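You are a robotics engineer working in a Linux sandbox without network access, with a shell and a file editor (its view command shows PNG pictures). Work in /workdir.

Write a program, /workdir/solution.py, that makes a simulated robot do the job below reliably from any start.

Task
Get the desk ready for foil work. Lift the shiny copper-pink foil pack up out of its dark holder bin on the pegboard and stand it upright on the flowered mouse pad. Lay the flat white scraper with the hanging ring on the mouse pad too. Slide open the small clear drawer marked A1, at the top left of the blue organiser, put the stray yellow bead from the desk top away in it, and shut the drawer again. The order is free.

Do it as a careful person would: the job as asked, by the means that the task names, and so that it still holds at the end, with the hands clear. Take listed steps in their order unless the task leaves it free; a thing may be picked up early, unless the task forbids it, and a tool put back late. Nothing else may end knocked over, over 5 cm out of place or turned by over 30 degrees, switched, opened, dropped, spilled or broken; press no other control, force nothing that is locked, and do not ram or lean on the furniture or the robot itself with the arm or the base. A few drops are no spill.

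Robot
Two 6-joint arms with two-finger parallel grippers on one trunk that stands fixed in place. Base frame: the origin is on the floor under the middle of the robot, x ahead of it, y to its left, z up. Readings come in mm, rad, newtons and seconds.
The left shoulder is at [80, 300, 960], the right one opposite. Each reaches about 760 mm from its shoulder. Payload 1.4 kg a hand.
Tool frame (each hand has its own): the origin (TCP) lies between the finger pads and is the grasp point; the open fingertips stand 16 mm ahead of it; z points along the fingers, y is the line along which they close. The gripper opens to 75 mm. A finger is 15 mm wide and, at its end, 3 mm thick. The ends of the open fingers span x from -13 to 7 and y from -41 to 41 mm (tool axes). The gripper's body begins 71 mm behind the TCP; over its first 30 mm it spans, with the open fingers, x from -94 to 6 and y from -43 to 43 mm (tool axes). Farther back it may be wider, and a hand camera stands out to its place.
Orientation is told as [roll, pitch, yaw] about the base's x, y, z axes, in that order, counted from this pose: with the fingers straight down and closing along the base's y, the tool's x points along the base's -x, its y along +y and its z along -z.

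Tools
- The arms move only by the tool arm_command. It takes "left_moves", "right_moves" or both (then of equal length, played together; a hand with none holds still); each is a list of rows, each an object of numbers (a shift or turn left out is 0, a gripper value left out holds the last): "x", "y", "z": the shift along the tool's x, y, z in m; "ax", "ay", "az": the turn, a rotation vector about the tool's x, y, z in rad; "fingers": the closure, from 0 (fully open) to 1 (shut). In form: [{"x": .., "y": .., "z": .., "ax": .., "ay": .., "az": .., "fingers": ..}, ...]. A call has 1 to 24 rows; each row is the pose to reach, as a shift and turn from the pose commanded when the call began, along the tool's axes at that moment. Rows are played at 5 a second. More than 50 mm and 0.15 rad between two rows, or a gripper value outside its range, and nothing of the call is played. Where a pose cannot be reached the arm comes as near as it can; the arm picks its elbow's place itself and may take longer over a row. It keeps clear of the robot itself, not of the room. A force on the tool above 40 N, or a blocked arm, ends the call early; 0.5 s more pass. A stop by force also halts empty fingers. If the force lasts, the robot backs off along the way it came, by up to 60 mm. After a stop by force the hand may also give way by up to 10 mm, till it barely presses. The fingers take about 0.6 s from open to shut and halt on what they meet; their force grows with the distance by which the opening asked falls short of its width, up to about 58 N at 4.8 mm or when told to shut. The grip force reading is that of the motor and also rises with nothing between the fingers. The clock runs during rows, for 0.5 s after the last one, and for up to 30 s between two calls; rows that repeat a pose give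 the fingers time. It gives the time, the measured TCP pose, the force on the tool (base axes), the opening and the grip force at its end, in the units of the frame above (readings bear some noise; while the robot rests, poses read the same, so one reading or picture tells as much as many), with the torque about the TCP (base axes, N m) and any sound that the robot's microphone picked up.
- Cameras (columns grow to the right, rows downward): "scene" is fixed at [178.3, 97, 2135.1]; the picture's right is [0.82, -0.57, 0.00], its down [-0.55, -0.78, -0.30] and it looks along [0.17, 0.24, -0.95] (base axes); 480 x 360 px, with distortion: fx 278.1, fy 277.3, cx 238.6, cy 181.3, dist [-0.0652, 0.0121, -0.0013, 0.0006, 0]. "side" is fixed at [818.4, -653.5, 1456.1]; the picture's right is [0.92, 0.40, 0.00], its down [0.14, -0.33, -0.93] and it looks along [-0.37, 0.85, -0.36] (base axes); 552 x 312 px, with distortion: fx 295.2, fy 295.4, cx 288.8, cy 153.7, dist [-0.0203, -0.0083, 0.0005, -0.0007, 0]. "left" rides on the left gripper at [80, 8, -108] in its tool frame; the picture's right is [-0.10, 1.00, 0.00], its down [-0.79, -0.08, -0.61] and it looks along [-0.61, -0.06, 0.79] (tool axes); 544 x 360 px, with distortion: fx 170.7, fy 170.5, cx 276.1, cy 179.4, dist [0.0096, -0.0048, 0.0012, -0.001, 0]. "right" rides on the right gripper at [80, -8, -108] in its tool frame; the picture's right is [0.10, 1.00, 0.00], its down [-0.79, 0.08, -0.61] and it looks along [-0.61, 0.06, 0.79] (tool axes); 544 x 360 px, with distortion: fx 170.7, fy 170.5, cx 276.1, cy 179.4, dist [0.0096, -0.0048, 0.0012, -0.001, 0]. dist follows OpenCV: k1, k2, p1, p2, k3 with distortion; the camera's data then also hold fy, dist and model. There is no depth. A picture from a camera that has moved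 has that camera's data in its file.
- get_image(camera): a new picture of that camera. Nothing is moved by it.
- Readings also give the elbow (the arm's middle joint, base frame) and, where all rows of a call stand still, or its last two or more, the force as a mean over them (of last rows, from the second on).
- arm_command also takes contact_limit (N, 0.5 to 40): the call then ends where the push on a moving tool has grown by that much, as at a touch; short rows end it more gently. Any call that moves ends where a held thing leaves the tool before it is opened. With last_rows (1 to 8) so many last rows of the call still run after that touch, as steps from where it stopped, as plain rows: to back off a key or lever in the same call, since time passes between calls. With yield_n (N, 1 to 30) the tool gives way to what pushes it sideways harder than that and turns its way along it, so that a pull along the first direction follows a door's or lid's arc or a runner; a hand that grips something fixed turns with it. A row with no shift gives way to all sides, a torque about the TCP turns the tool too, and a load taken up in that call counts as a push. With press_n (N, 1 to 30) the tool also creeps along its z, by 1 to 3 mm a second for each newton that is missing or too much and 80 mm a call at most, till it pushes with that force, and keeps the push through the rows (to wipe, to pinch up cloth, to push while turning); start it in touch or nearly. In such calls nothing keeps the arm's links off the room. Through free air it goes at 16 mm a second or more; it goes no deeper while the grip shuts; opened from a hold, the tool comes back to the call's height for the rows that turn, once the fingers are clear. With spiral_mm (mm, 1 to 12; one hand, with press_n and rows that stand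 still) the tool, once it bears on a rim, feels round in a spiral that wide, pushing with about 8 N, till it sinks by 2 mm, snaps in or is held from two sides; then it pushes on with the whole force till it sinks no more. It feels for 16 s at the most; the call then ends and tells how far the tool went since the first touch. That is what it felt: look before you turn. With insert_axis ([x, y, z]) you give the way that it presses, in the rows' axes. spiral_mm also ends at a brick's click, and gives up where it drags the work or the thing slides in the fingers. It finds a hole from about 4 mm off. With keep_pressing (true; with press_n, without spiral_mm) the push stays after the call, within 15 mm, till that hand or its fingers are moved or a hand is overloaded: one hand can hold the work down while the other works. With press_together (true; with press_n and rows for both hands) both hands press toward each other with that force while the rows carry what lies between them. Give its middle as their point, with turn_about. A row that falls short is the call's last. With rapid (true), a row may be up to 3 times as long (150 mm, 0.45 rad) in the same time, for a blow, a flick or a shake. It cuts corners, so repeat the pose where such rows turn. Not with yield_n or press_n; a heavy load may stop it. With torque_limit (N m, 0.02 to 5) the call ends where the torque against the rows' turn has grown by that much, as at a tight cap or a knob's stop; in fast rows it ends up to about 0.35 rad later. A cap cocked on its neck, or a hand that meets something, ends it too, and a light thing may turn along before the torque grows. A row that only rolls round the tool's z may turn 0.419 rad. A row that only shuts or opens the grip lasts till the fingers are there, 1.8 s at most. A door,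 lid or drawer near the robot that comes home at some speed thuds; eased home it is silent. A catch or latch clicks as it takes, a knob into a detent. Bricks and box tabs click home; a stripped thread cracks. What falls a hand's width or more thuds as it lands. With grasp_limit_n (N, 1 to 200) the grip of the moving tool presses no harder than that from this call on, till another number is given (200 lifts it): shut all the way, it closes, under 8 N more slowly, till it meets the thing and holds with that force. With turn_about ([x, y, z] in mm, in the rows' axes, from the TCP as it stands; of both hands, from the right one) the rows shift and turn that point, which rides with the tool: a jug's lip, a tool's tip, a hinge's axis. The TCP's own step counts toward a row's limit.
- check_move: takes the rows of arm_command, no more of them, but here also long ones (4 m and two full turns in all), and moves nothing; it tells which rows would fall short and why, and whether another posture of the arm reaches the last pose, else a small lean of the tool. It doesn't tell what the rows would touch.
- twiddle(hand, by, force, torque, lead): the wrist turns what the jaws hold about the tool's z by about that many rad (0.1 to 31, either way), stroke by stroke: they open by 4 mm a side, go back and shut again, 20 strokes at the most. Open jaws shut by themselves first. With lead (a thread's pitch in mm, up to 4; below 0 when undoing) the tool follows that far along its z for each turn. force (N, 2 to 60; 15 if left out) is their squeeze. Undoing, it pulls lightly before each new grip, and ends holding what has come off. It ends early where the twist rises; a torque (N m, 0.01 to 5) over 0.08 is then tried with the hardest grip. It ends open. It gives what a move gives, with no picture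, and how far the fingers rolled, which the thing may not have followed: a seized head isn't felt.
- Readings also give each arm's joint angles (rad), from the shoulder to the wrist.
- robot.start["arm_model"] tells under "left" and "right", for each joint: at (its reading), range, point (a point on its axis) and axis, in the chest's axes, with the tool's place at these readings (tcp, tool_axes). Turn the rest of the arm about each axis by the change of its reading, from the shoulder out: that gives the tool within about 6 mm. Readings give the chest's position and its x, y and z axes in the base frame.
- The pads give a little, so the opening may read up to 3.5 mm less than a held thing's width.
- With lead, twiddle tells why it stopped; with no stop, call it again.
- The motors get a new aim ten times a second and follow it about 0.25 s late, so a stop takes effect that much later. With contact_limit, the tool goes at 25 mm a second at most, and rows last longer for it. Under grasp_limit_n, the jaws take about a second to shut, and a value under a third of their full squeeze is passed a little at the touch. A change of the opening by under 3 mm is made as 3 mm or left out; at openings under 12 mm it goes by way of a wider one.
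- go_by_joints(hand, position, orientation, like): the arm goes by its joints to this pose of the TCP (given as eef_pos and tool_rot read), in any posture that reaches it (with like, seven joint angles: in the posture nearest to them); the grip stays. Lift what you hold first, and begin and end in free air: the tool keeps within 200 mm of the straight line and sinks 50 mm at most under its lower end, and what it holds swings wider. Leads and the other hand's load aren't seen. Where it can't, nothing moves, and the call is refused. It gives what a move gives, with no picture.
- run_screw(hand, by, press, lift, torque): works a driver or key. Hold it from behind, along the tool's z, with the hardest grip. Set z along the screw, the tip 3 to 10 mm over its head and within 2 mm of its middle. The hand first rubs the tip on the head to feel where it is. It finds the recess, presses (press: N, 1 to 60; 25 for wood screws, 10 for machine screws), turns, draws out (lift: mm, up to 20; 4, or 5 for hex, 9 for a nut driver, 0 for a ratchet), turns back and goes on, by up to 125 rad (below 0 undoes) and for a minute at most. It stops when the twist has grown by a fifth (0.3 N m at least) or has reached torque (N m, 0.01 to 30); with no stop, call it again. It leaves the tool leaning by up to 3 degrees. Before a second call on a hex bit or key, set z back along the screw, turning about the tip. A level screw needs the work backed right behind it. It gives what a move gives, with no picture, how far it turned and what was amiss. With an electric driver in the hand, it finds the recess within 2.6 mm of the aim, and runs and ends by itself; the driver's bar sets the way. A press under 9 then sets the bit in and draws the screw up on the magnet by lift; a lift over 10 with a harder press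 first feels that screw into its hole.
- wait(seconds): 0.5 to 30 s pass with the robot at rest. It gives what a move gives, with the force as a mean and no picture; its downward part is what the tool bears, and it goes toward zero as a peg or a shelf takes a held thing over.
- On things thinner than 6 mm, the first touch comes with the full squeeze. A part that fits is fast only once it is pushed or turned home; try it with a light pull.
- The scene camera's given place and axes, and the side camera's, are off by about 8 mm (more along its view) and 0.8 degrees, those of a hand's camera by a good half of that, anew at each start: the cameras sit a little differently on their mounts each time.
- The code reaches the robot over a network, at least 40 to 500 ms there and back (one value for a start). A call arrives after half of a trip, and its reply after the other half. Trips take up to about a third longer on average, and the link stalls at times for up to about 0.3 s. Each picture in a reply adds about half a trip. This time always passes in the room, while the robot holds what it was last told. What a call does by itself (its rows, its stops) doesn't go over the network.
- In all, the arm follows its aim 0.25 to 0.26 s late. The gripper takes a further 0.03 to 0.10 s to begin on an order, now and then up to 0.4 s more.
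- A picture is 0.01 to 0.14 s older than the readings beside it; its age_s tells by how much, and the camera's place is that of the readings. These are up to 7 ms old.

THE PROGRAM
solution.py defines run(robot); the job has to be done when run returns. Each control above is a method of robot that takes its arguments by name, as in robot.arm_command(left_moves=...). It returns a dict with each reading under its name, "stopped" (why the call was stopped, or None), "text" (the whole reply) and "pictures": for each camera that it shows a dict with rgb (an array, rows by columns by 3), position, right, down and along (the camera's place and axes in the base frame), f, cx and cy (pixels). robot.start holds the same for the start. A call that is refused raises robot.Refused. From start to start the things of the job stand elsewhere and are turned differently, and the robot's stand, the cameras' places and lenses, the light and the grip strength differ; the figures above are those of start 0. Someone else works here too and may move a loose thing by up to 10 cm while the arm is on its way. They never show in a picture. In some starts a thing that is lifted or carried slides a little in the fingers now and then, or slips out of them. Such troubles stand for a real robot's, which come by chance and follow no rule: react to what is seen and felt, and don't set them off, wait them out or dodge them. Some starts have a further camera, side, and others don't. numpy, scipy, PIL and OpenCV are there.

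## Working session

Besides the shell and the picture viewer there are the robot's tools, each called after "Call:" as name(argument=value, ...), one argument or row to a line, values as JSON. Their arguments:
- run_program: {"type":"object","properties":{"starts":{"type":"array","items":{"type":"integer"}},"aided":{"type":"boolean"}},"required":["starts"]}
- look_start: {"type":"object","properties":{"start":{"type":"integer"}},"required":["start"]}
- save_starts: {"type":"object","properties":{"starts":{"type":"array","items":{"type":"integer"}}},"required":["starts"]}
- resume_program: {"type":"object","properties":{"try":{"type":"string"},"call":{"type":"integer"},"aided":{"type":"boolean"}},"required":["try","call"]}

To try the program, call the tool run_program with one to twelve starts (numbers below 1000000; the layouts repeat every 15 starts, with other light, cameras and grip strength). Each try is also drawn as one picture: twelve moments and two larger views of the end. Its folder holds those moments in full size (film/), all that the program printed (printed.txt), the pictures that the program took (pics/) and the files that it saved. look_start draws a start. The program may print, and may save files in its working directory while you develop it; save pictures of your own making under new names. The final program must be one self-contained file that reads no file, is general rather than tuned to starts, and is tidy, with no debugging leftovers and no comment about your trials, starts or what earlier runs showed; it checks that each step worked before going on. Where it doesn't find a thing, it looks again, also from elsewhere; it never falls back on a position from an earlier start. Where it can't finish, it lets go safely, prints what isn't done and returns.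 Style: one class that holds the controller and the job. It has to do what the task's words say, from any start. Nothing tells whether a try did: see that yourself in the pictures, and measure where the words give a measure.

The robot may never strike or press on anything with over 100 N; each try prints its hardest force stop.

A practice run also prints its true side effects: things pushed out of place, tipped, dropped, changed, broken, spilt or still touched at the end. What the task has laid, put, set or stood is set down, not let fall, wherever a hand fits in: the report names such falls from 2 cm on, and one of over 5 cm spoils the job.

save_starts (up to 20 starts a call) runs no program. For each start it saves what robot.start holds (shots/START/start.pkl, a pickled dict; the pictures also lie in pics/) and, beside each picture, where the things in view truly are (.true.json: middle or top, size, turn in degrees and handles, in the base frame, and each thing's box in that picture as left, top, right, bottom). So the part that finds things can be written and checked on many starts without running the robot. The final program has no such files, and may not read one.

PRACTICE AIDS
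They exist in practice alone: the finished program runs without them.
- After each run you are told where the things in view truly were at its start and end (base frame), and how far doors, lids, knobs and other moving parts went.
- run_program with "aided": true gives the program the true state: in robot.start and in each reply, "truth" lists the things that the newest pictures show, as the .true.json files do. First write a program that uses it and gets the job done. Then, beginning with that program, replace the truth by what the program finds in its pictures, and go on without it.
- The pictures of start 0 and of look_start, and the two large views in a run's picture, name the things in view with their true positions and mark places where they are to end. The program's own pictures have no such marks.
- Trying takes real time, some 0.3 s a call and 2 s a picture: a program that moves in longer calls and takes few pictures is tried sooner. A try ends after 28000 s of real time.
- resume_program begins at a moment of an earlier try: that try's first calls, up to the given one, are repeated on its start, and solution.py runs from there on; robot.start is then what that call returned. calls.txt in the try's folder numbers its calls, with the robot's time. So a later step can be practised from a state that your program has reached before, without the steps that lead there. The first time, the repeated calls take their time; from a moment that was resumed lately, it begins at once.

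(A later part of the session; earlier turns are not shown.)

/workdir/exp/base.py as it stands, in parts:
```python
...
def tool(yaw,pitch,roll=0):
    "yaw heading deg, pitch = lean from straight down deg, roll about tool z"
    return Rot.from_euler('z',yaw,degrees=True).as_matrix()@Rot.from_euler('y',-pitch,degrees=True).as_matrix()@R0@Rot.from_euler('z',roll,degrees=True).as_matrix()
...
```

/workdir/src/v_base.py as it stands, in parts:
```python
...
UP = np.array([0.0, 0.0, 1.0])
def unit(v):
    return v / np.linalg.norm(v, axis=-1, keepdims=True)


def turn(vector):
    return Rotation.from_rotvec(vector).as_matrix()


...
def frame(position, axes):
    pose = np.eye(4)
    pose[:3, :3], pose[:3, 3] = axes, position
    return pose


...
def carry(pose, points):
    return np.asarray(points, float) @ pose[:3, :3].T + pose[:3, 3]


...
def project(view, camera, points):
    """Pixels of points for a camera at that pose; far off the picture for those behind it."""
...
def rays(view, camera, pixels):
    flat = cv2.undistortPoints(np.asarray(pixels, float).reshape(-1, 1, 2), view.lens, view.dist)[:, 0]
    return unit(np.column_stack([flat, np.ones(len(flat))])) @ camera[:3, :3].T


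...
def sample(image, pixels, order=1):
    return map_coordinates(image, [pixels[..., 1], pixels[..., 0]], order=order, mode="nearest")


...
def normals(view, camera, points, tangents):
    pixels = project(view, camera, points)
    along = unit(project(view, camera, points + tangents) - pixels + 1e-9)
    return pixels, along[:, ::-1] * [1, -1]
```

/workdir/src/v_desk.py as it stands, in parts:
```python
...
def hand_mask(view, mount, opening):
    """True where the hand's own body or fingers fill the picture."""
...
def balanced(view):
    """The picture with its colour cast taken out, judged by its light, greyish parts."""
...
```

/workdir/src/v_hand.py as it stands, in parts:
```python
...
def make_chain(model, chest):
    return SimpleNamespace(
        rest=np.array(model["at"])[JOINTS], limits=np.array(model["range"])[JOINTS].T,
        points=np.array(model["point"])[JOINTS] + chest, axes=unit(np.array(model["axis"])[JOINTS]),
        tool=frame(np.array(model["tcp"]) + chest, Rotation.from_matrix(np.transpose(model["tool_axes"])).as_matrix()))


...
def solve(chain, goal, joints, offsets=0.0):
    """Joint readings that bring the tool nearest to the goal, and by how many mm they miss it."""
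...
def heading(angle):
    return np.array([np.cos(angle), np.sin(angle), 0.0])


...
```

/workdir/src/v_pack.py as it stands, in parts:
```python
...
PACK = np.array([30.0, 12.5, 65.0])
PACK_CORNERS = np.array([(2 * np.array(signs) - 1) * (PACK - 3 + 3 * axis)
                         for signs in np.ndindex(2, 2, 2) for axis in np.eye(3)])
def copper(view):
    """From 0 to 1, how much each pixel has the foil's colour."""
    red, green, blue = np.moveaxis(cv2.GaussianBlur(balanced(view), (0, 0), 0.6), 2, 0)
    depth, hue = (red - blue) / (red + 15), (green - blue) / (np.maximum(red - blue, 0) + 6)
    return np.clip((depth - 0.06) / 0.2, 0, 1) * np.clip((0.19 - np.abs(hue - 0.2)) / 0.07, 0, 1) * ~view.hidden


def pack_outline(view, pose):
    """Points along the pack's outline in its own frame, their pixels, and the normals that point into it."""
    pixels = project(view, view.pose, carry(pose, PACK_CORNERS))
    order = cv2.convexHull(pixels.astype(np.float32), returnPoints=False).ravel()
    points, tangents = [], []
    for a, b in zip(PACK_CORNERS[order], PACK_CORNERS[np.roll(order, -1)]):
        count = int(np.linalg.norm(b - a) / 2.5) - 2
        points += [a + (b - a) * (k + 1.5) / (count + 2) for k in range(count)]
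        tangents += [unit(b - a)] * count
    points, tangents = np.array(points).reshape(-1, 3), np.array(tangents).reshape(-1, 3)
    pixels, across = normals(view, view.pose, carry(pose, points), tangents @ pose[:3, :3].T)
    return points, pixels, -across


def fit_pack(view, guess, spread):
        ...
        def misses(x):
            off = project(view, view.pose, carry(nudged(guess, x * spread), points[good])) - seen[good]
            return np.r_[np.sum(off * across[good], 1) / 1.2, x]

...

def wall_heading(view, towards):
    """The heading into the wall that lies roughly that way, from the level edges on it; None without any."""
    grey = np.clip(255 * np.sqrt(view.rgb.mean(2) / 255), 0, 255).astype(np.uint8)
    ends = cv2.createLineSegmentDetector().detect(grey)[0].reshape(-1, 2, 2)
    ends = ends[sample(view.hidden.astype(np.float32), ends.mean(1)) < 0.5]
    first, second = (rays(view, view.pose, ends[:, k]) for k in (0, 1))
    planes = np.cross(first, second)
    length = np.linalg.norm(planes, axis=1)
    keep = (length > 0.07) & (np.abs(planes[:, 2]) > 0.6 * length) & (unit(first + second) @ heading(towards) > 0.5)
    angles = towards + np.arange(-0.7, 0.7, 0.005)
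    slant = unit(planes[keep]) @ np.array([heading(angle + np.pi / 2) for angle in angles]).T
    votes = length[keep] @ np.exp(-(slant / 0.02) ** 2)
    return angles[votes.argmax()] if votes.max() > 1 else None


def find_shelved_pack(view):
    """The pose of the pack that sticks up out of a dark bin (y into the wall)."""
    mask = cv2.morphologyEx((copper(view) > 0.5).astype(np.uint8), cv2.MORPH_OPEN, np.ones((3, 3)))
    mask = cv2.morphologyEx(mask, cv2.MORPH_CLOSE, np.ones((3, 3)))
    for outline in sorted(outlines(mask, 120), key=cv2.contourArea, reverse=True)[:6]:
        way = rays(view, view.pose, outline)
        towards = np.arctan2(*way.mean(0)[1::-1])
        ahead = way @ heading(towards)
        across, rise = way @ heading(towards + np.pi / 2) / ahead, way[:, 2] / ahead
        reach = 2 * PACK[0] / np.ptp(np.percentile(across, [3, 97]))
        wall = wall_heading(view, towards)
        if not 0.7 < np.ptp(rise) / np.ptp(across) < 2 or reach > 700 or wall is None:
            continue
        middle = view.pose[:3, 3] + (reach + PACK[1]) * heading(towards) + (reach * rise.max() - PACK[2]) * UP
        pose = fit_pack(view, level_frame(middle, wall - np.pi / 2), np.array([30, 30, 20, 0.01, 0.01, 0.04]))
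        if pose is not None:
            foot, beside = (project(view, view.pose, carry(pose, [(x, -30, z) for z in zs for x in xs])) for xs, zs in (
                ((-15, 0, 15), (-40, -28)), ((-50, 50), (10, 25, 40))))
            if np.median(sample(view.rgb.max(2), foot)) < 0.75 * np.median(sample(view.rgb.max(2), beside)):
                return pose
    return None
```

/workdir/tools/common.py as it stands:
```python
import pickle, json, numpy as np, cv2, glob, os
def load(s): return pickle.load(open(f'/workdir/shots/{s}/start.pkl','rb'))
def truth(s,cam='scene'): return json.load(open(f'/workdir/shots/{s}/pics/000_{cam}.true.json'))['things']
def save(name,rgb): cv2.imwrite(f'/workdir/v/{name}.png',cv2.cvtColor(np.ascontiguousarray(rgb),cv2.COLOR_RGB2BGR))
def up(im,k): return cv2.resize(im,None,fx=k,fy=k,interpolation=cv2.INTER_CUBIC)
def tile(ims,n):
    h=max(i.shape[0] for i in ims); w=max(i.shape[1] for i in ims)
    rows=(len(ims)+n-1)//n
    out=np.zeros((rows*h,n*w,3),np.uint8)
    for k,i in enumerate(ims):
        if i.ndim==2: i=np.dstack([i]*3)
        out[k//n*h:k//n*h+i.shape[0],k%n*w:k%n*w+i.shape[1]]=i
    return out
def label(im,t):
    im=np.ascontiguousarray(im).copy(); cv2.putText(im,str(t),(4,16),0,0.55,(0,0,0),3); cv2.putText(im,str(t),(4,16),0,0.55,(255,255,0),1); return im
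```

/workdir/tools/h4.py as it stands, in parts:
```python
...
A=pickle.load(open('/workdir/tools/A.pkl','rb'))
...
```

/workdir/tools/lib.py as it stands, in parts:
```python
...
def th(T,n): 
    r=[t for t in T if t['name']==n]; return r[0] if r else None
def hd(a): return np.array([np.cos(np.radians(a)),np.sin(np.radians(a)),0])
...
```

View /workdir/v/a.png

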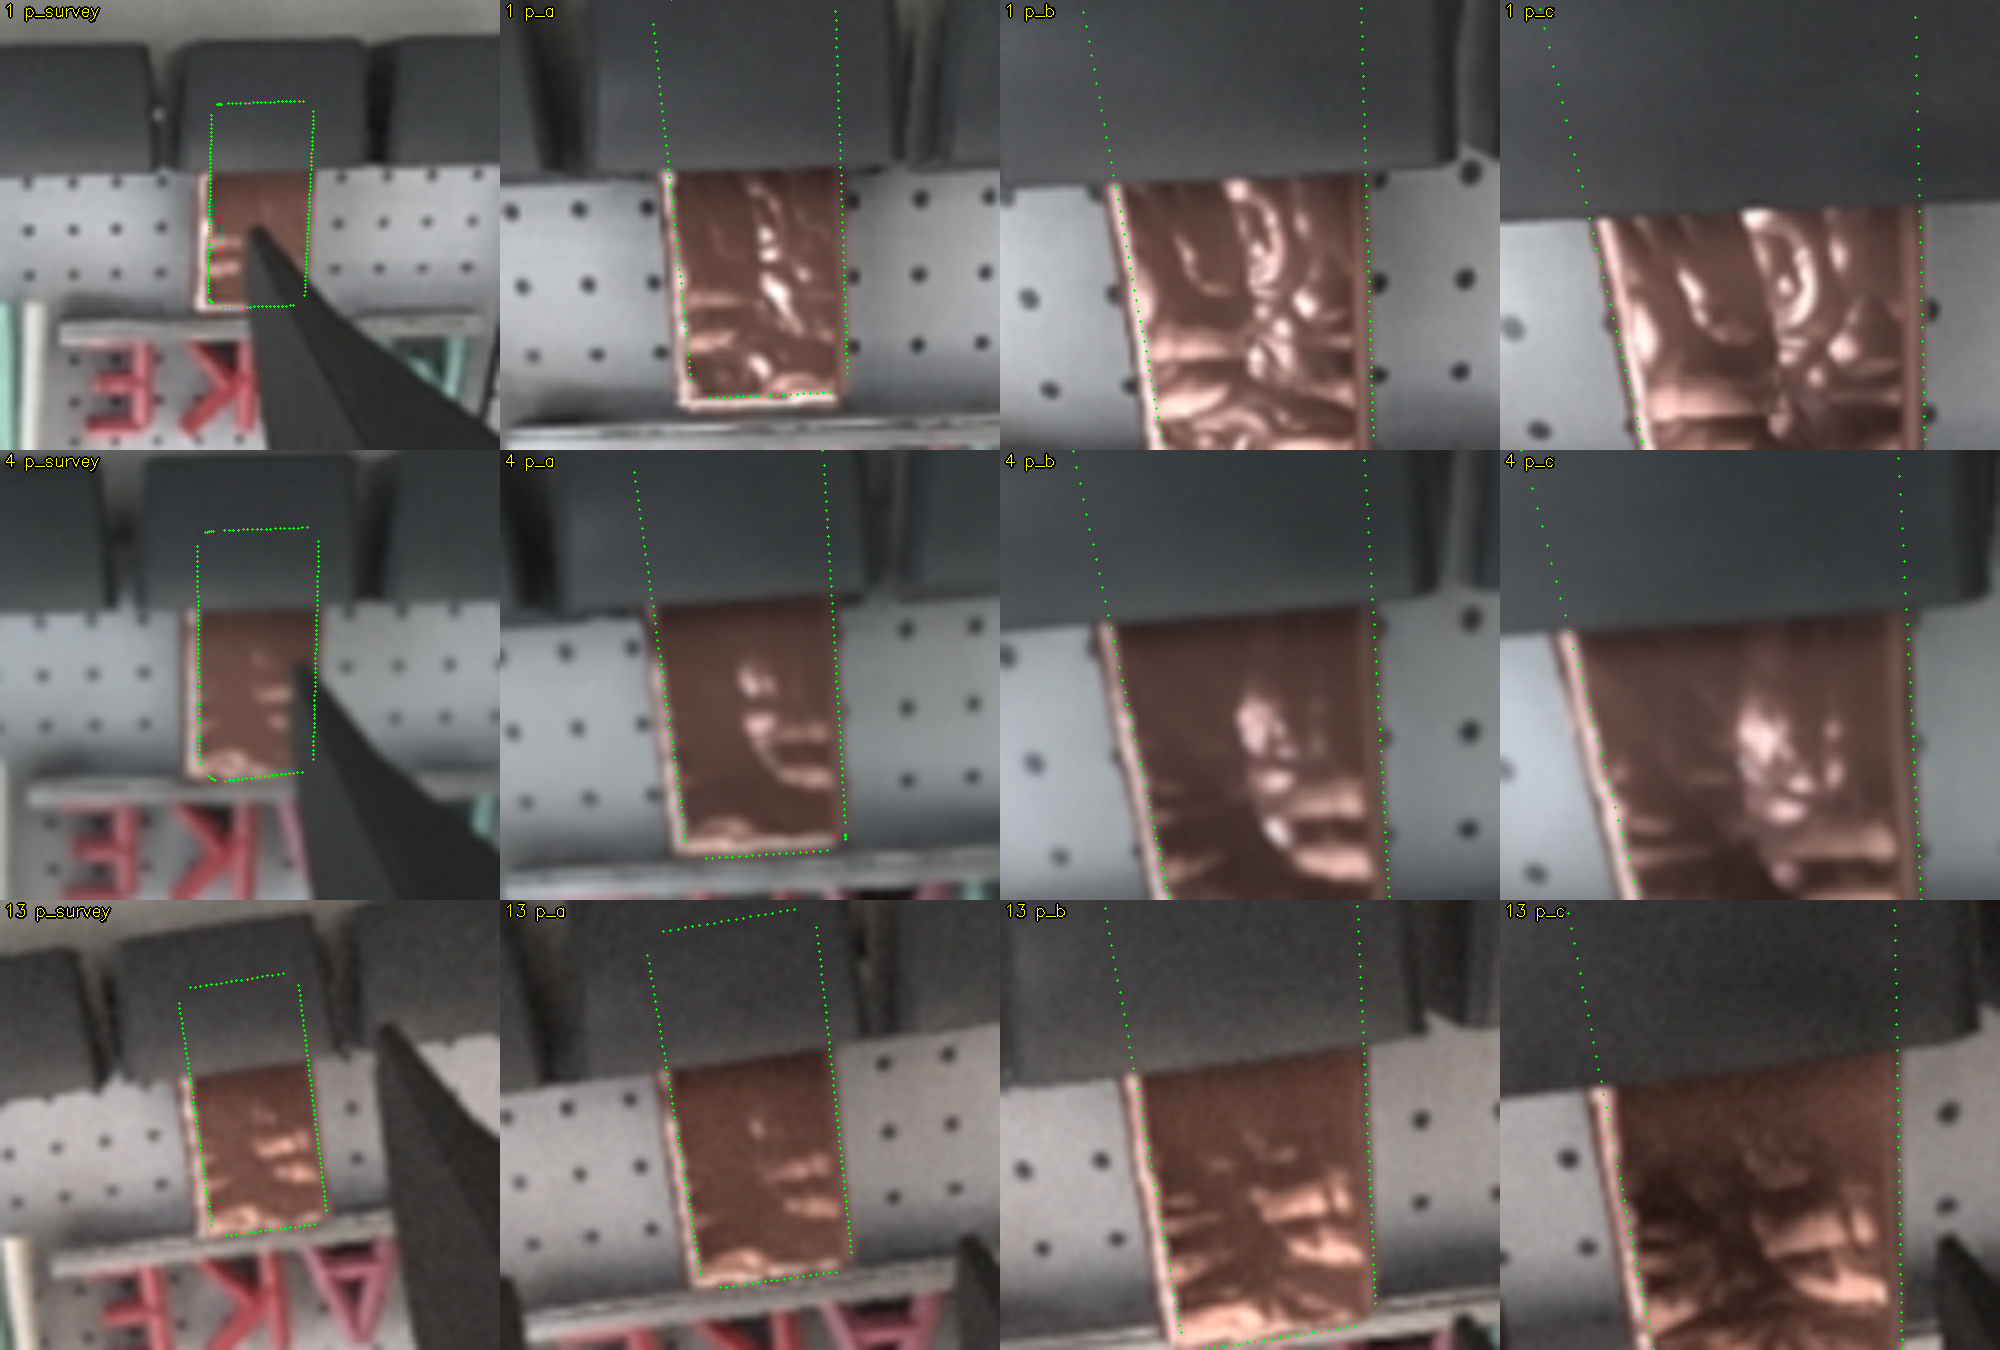

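```bash
cd /workdir; python - <<'E'
s=open('src/v_pack.py').read()
s=s.replace('''    depth, hue = (red - blue) / (red + 15), (green - blue) / (np.maximum(red - blue, 0) + 6)
    return np.clip((depth - 0.06) / 0.2, 0, 1) * np.clip((0.19 - np.abs(hue - 0.2)) / 0.07, 0, 1) * ~view.hidden
''','''    warmth = (red - blue) / (np.minimum(red, np.percentile(red, 60) * 0.8) + 15)
    hue = (green - blue) / (np.maximum(red - blue, 0) + 6)
    return np.clip(warmth / 0.3, 0, 1) * np.clip((0.24 - np.abs(hue - 0.24)) / 0.08, 0, 1) * ~view.hidden
''')
s=s.replace("unit(first + second) @ heading(towards) > 0.5","unit(first + second) @ heading(towards) > 0.8")
open('src/v_pack.py','w').write(s)
E
cat >> tools/h4.py <<'E'
for s in (1,4,13):
    L,O,m=A[s]
    for l in L:
        if not l['tag'].startswith(('p_','peg')): continue
        view=l['v']
        grey = np.clip(255 * np.sqrt(view.rgb.mean(2) / 255), 0, 255).astype(np.uint8)
        ends = cv2.createLineSegmentDetector().detect(grey)[0].reshape(-1, 2, 2)
        ends = ends[sample(view.hidden.astype(np.float32), ends.mean(1)) < 0.5]
        first, second = (rays(view, view.pose, ends[:, k]) for k in (0, 1))
        pl=np.cross(first,second); ln=np.linalg.norm(pl,axis=1); k=ln>.07; pl=unit(pl[k]); ln=ln[k]
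        def f(x,w):
            R=turn(x); a=np.abs(pl@R@np.array([hd(135),UP]).T).min(1)
            return -(ln@np.exp(-(a/w)**2))
        x=np.zeros(3)
        for w in (.04,.02,.012): x=minimize(f,x,args=(w,),method='Nelder-Mead',options=dict(initial_simplex=x+np.vstack([np.zeros(3),np.eye(3)*.01]))).x
        print(s,l['tag'],np.degrees([x@hd(45),x@hd(135),x[2]]))
E
cd tools; python h4.py
```

```text
gauge [ 7.6  0.2 -6.6] -60.803098654102996
1 p_survey [123.5  25.1  15.2] yaw -46.3 -45.0 wall 43.5 dist 544.0
1 p_a [40.6 -9.1  4.8] yaw -51.4 -45.0 wall 39.0 dist 322.0
1 p_b [ 17.2 -10.8   1.6] yaw -41.4 -45.0 wall 48.7 dist 223.0
1 p_c [ 13.1 -10.9  -0. ] yaw -42.8 -45.0 wall 48.4 dist 167.0
gauge [10.7 -1.1 -2. ] -61.25141576601043
4 p_survey None None
4 p_a [ 42.8 -10.4   5.3] yaw -49.2 132.0 wall 40.4 dist 318.0
4 p_b [ 28.  -11.3   6.6] yaw -42.1 132.0 wall 49.0 dist 229.0
4 p_c [ 16.6 -12.    4.7] yaw -42.7 132.0 wall 48.1 dist 165.0
gauge [-13.5   6.4  -1.5] -60.21042899768674
13 p_survey [59.3 25.2 19.8] yaw -40.3 129.0 wall 0.0 dist 426.0
13 p_a [30.2 19.5  9.6] yaw -48.3 129.0 wall 41.5 dist 321.0
13 p_b [17.9 19.1 12.9] yaw -45.0 129.0 wall 47.3 dist 233.0
13 p_c [ 3.4 17.2  7.6] yaw -46.9 129.0 wall 47.0 dist 165.0
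1 p_survey [0.8 0.5 0.8]
1 p_a [ 1.8 -0.1  0.6]
1 p_b [1.9 0.  0.3]
1 p_c [ 1.7 -0.1  0.3]
4 p_survey [1.7 1.1 0.3]
4 p_a [1.5 0.1 0.6]
4 p_b [1.3 0.1 0.4]
4 p_c [1.7 0.1 0.4]
13 p_survey [1.2 0.4 1.1]
13 p_a [1.  0.2 0.9]
13 p_b [0.8 0.  1.3]
13 p_c [ 0.8 -0.1  1.4]
```

```bash
cd /workdir; cat > tools/h5.py <<'E'
from lib import *
A=pickle.load(open('/workdir/tools/A.pkl','rb'))
ims=[]
for s,t in ((1,'p_a'),(1,'p_c'),(4,'p_c'),(13,'p_c')):
    L,O,m=A[s]
    l=[l for l in L if l['tag']==t][0]; v=l['v']; v.pose=l['cam']; v.hidden=hand_mask(v,m,75)
    p=find_shelved_pack(v)
    rgb=balanced(v); cp=copper(v)
    print(s,t)
    for sx in (-1,1):
        pts=np.array([(sx*30,-9.5,z) for z in np.arange(5,45,1.)])
        px,ac=normals(v,v.pose,carry(p,pts),np.tile(p[:3,2],(len(pts),1)))
        if (project(v,v.pose,carry(p,[0,-9.5,25]))-px[20])@ac[20]<0: ac=-ac
        st=np.arange(-6,7,1.); ln=px[:,None]+ac[:,None]*st[:,None]
        R,G,B=(np.median(sample(rgb[...,k],ln),0) for k in range(3))
        print(' side',sx,'R  ',R.round()); print('         R-B',(R-B).round()); print('         cop',np.median(sample(cp,ln),0)*10)
E
cd tools; python h5.py
```

```text
1 p_a
 side -1 R   [130. 129. 129. 124. 124. 125. 119. 114. 107. 103. 104. 108. 112.]
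         R-B [-2. -2. -2. -4.  4. 12. 22. 29. 34. 35. 34. 35. 35.]
         cop [0.  0.  0.  0.  0.  0.6 4.5 7.9 9.3 9.9 9.9 9.8 9.8]
 side 1 R   [160. 160. 161. 154. 152. 186. 197. 168. 144. 119. 115. 113. 109.]
         R-B [-10.  -9.  -5.   3.  16.  28.  34.  37.  41.  40.  39.  39.  38.]
         cop [ 0.   0.   0.   0.   0.   0.5  4.6  9.2 10.  10.  10.  10.  10. ]
1 p_c
 side -1 R   [122. 120. 119. 116. 116. 116. 106. 112. 126. 124. 110.  96.  92.]
         R-B [-0.  0. -0. -1.  1.  5. 19. 30. 37. 39. 38. 34. 31.]
         cop [ 0.   0.   0.   0.   0.6  2.4  5.4  8.5  9.8 10.  10.  10.  10. ]
 side 1 R   [167. 166. 165. 165. 165. 156. 131. 144. 218. 230. 217. 202. 203.]
         R-B [-5. -5. -5. -4. -1.  6. 17. 26. 31. 41. 48. 49. 53.]
         cop [ 0.   0.   0.   0.   0.   0.4  4.2  7.7  9.4 10.  10.  10.  10. ]
4 p_c
 side -1 R   [131. 130. 129. 126. 116. 105.  94. 102. 112. 113. 104.  96.  93.]
         R-B [-3. -4. -4. -2.  0.  7. 18. 28. 34. 36. 35. 35. 34.]
         cop [ 0.   0.   0.   0.   0.   1.9  5.5  8.4  9.9 10.  10.  10.  10. ]
 side 1 R   [168. 168. 168. 164. 151. 147. 193. 222. 204. 167. 133. 124. 115.]
         R-B [-6. -6. -5. -1.  6. 16. 29. 34. 36. 39. 39. 39. 36.]
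         cop [ 0.   0.   0.   0.   0.   0.7  4.2  6.9  8.6  9.8 10.  10.  10. ]
13 p_c
 side -1 R   [131. 134. 134. 134. 133. 126. 105.  96. 101.  99.  99.  99. 105.]
         R-B [-4. -1. -2. -2. -2.  4. 12. 25. 31. 34. 38. 35. 40.]
         cop [ 0.   0.   0.   0.   0.   0.7  4.3  7.7  9.7 10.  10.  10.  10. ]
 side 1 R   [120. 126. 134. 136. 124. 122. 152. 181. 166. 127.  88.  72.  66.]
         R-B [-7. -6. -5. -2.  8. 19. 26. 32. 35. 32. 27. 27. 24.]
         cop [ 0.   0.   0.   0.   0.   2.1  4.8  5.7  8.4  9.8 10.  10.  10. ]
```

```bash
cd /workdir; python - <<'E'
s=open('src/v_pack.py').read()
a=s.index('    warmth = (red'); b=s.index('def pack_outline')
s=s[:a]+'''    warmth = red - blue
    strength = np.clip(warmth / (0.3 * np.minimum(red, 0.8 * np.percentile(red, 60)) + 4), 0, 1)
    off_hue = np.abs(green - blue - 0.22 * warmth) - 0.12 * warmth
    return strength * np.clip((6 - off_hue) / 4, 0, 1) * ~view.hidden


'''+s[b:]
a=s.index('def wall_heading'); b=s.index('def find_shelved_pack')
s=s[:a]+'''def wall_heading(view, towards):
    """The heading into the wall that lies roughly that way, from the level and upright edges on it."""
    grey = np.clip(255 * np.sqrt(view.rgb.mean(2) / 255), 0, 255).astype(np.uint8)
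    ends = cv2.createLineSegmentDetector().detect(grey)[0].reshape(-1, 2, 2)
    ends = ends[sample(view.hidden.astype(np.float32), ends.mean(1)) < 0.5]
    first, second = (rays(view, view.pose, ends[:, k]) for k in (0, 1))
    planes = np.cross(first, second)
    length = np.linalg.norm(planes, axis=1)
    keep = (length > 0.07) & (unit(first + second) @ heading(towards) > 0.6)
    angles = towards + np.arange(-0.6, 0.6, 0.005)
    lines = np.vstack([[heading(angle + np.pi / 2) for angle in angles], UP])
    votes = []
    for roll in np.arange(-0.06, 0.06, 0.004):
        slant = np.abs(unit(planes[keep]) @ turn(roll * heading(towards)) @ lines.T)
        votes.append(length[keep] @ np.exp(-(np.minimum(slant[:, :-1], slant[:, -1:]) / 0.012) ** 2))
    return angles[np.max(votes, 0).argmax()]


'''+s[b:]
s=s.replace('''        wall = wall_heading(view, towards)
        if not 0.7 < np.ptp(rise) / np.ptp(across) < 2 or reach > 700 or wall is None:
            continue
''','''        if not 0.7 < np.ptp(rise) / np.ptp(across) < 2 or reach > 700:
            continue
        wall = wall_heading(view, towards)
''')
s=s.replace("np.sum(off * across[good], 1) / 1.2","(np.sum(off * across[good], 1) + FOIL_FRINGE) / 1.2")
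s=s.replace("PACK_CORNERS = ","FOIL_FRINGE = 1.0  # pixels by which the foil's colour falls short of its outline\nPACK_CORNERS = ")
open('src/v_pack.py','w').write(s)
s=open('tools/h4.py').read(); s=s[:s.rindex('for s in (1,4,13):')]; open('tools/h4.py','w').write(s)
E
cd tools; python h4.py
```

```text
gauge [ 7.6  0.2 -6.6] -60.803098654102996
1 p_survey [58.   6.9  3.9] yaw -44.2 -45.0 wall 29.5 dist 479.0
1 p_a [ 9.7 -7.8  1.5] yaw -44.5 -45.0 wall 45.6 dist 291.0
1 p_b [  6.9 -10.6  -1.7] yaw -45.1 -45.0 wall 45.0 dist 212.0
1 p_c [  8.2 -10.6  -1.6] yaw -44.9 -45.0 wall 44.4 dist 162.0
gauge [10.7 -1.1 -2. ] -61.25141576601043
4 p_survey [38.  -2.4  3.7] yaw -44.5 132.0 wall 28.4 dist 387.0
4 p_a [ 7.9 -8.3  0.3] yaw -44.4 132.0 wall 45.6 dist 283.0
4 p_b [  8.8 -10.3   0.5] yaw -45.2 132.0 wall 45.0 dist 210.0
4 p_c [  9.6 -11.5   2.1] yaw -46.2 132.0 wall 45.0 dist 158.0
gauge [-13.5   6.4  -1.5] -60.21042899768674
13 p_survey [ 7.5 20.2  6.6] yaw -44.1 129.0 wall 28.4 dist 374.0
13 p_a [-4.  17.7  2.9] yaw -44.6 129.0 wall 45.8 dist 287.0
13 p_b [-5.3 16.4  3.3] yaw -47.4 129.0 wall 45.8 dist 209.0
13 p_c [-5.9 16.2  2.8] yaw -47.8 129.0 wall 45.8 dist 156.0
```

```bash
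cd /workdir; cat > tools/h6.py <<'E'
from lib import *
def anyt(s,n):
    for cam in ('scene','left','side','right'):
        try: t=th(truth(s,cam),n)
        except Exception: t=None
        if t: return t
P0=np.array([391,658,1244.]); S0=np.array([432,220,739.])
for s in range(15):
    d=load(s); ch=make_chain(d['arm_model']['left'],np.array(d['chest position']))
    H=np.array(anyt(s,'bead organiser drawer')['centre']); 
    S=anyt(s,'scraper'); Pk=anyt(s,'foil flake pack'); M=anyt(s,'mouse pad'); B=anyt(s,'chunky bead')
    P=np.array(Pk['centre']) if Pk else P0+np.array(S['centre'])-S0
    def ok(p,R):
        q,m=solve(ch,frame(p,R),ch.rest.copy()); q,m=solve(ch,frame(p,R),q); return m
    res=[]
    for pitch in range(60,92,2):
        g=P+47*UP-4*hd(45)
        if max(ok(g,tool(45,pitch)),ok(g+30*UP-14*hd(45),tool(45,pitch+6)),ok(g+58*UP-40*hd(45),tool(45,pitch+17)))<1: res.append(pitch)
    Mc=np.array(M['centre']); r=Mc[:2]-[60,300]; a=np.degrees(np.arctan2(r[1],r[0]))
    far=[max([k for k in range(-150,200,10) if ok(Mc+14*UP+k*hd(a),tool(a,p))<1],default=None) for p in (10,25,35,45)]
    print(s,'pack',P,Pk and Pk['yaw'],'pitch',res[:1],res[-1:],'pad',Mc[:2],M['yaw'],'far',far,'bead',B and B['centre'],'scr',S and (S['centre'],S['yaw']))
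E
cd tools; python h6.py
```

```text
0 pack [ 391.  658. 1244.] -45.0 pitch [72] [90] pad [480. -21.] -152.0 far [0, 70, 110, 140] bead [354.0, 99.0, 743.0] scr ([432.0, 220.0, 739.0], -45.0)
1 pack [ 391.  729. 1244.] -45.0 pitch [78] [90] pad [500. -30.] -107.0 far [-20, 40, 80, 120] bead [303.0, 199.0, 743.0] scr ([432.0, 291.0, 739.0], -45.0)
2 pack [ 391.  658. 1244.] -45.0 pitch [72] [90] pad [516. -58.] 112.0 far [-50, 10, 50, 90] bead [328.0, 78.0, 743.0] scr ([432.0, 220.0, 739.0], -45.0)
3 pack [ 391.  588. 1244.] -45.0 pitch [66] [90] pad [ 447. -127.] -131.0 far [-50, 20, 60, 100] bead [412.0, 45.0, 743.0] scr ([432.0, 150.0, 739.0], -45.0)
4 pack [ 379.  652. 1244.] 132.0 pitch [70] [90] pad [478. -27.] 172.0 far [0, 60, 100, 140] bead [305.0, 103.0, 743.0] scr ([432.0, 220.0, 739.0], -45.0)
5 pack [ 462.  658. 1244.] -45.0 pitch [78] [90] pad [ 608. -133.] 124.0 far [None, -100, -60, -30] bead [461.0, 52.0, 743.0] scr ([503.0, 220.0, 739.0], -45.0)
6 pack [ 426.  694. 1244.] -45.0 pitch [78] [90] pad [574. -34.] 131.0 far [-80, -20, 20, 60] bead [360.0, 67.0, 743.0] scr ([468.0, 256.0, 739.0], -45.0)
7 pack [ 356.  694. 1244.] -45.0 pitch [72] [90] pad [521.  -5.] -40.0 far [-20, 40, 80, 120] bead [306.0, 15.0, 743.0] scr ([397.0, 256.0, 739.0], -45.0)
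8 pack [ 320.  658. 1244.] -45.0 pitch [68] [90] pad [460. -26.] 154.0 far [10, 80, 120, 160] bead [249.0, 71.0, 743.0] scr ([362.0, 220.0, 739.0], -45.0)
9 pack [ 356.  623. 1244.] -45.0 pitch [66] [90] pad [ 450. -132.] -141.0 far [-50, 10, 50, 90] bead [294.0, 13.0, 743.0] scr ([397.0, 185.0, 739.0], -45.0)
10 pack [ 426.  623. 1244.] -45.0 pitch [72] [90] pad [543. -76.] -114.0 far [-80, -20, 20, 60] bead [361.0, 12.0, 743.0] scr ([468.0, 185.0, 739.0], -45.0)
11 pack [ 356.  623. 1244.] -45.0 pitch [66] [90] pad [ 494. -151.] 65.0 far [-100, -30, 10, 50] bead [301.0, -45.0, 743.0] scr ([397.0, 185.0, 739.0], -45.0)
12 pack [ 462.  658. 1244.] -45.0 pitch [78] [90] pad [523.  26.] -123.0 far [-10, 60, 100, 130] bead [371.0, 91.0, 743.0] scr ([503.0, 220.0, 739.0], -45.0)
13 pack [ 414.  617. 1244.] 129.0 pitch [70] [90] pad [551. -73.] 105.0 far [-90, -20, 20, 50] bead [343.0, -4.0, 743.0] scr ([468.0, 185.0, 739.0], -45.0)
14 pack [ 426.  694. 1244.] -45.0 pitch [78] [90] pad [559. -34.] -12.0 far [-70, -10, 30, 70] bead [280.0, 52.0, 743.0] scr ([468.0, 256.0, 739.0], -45.0)
```

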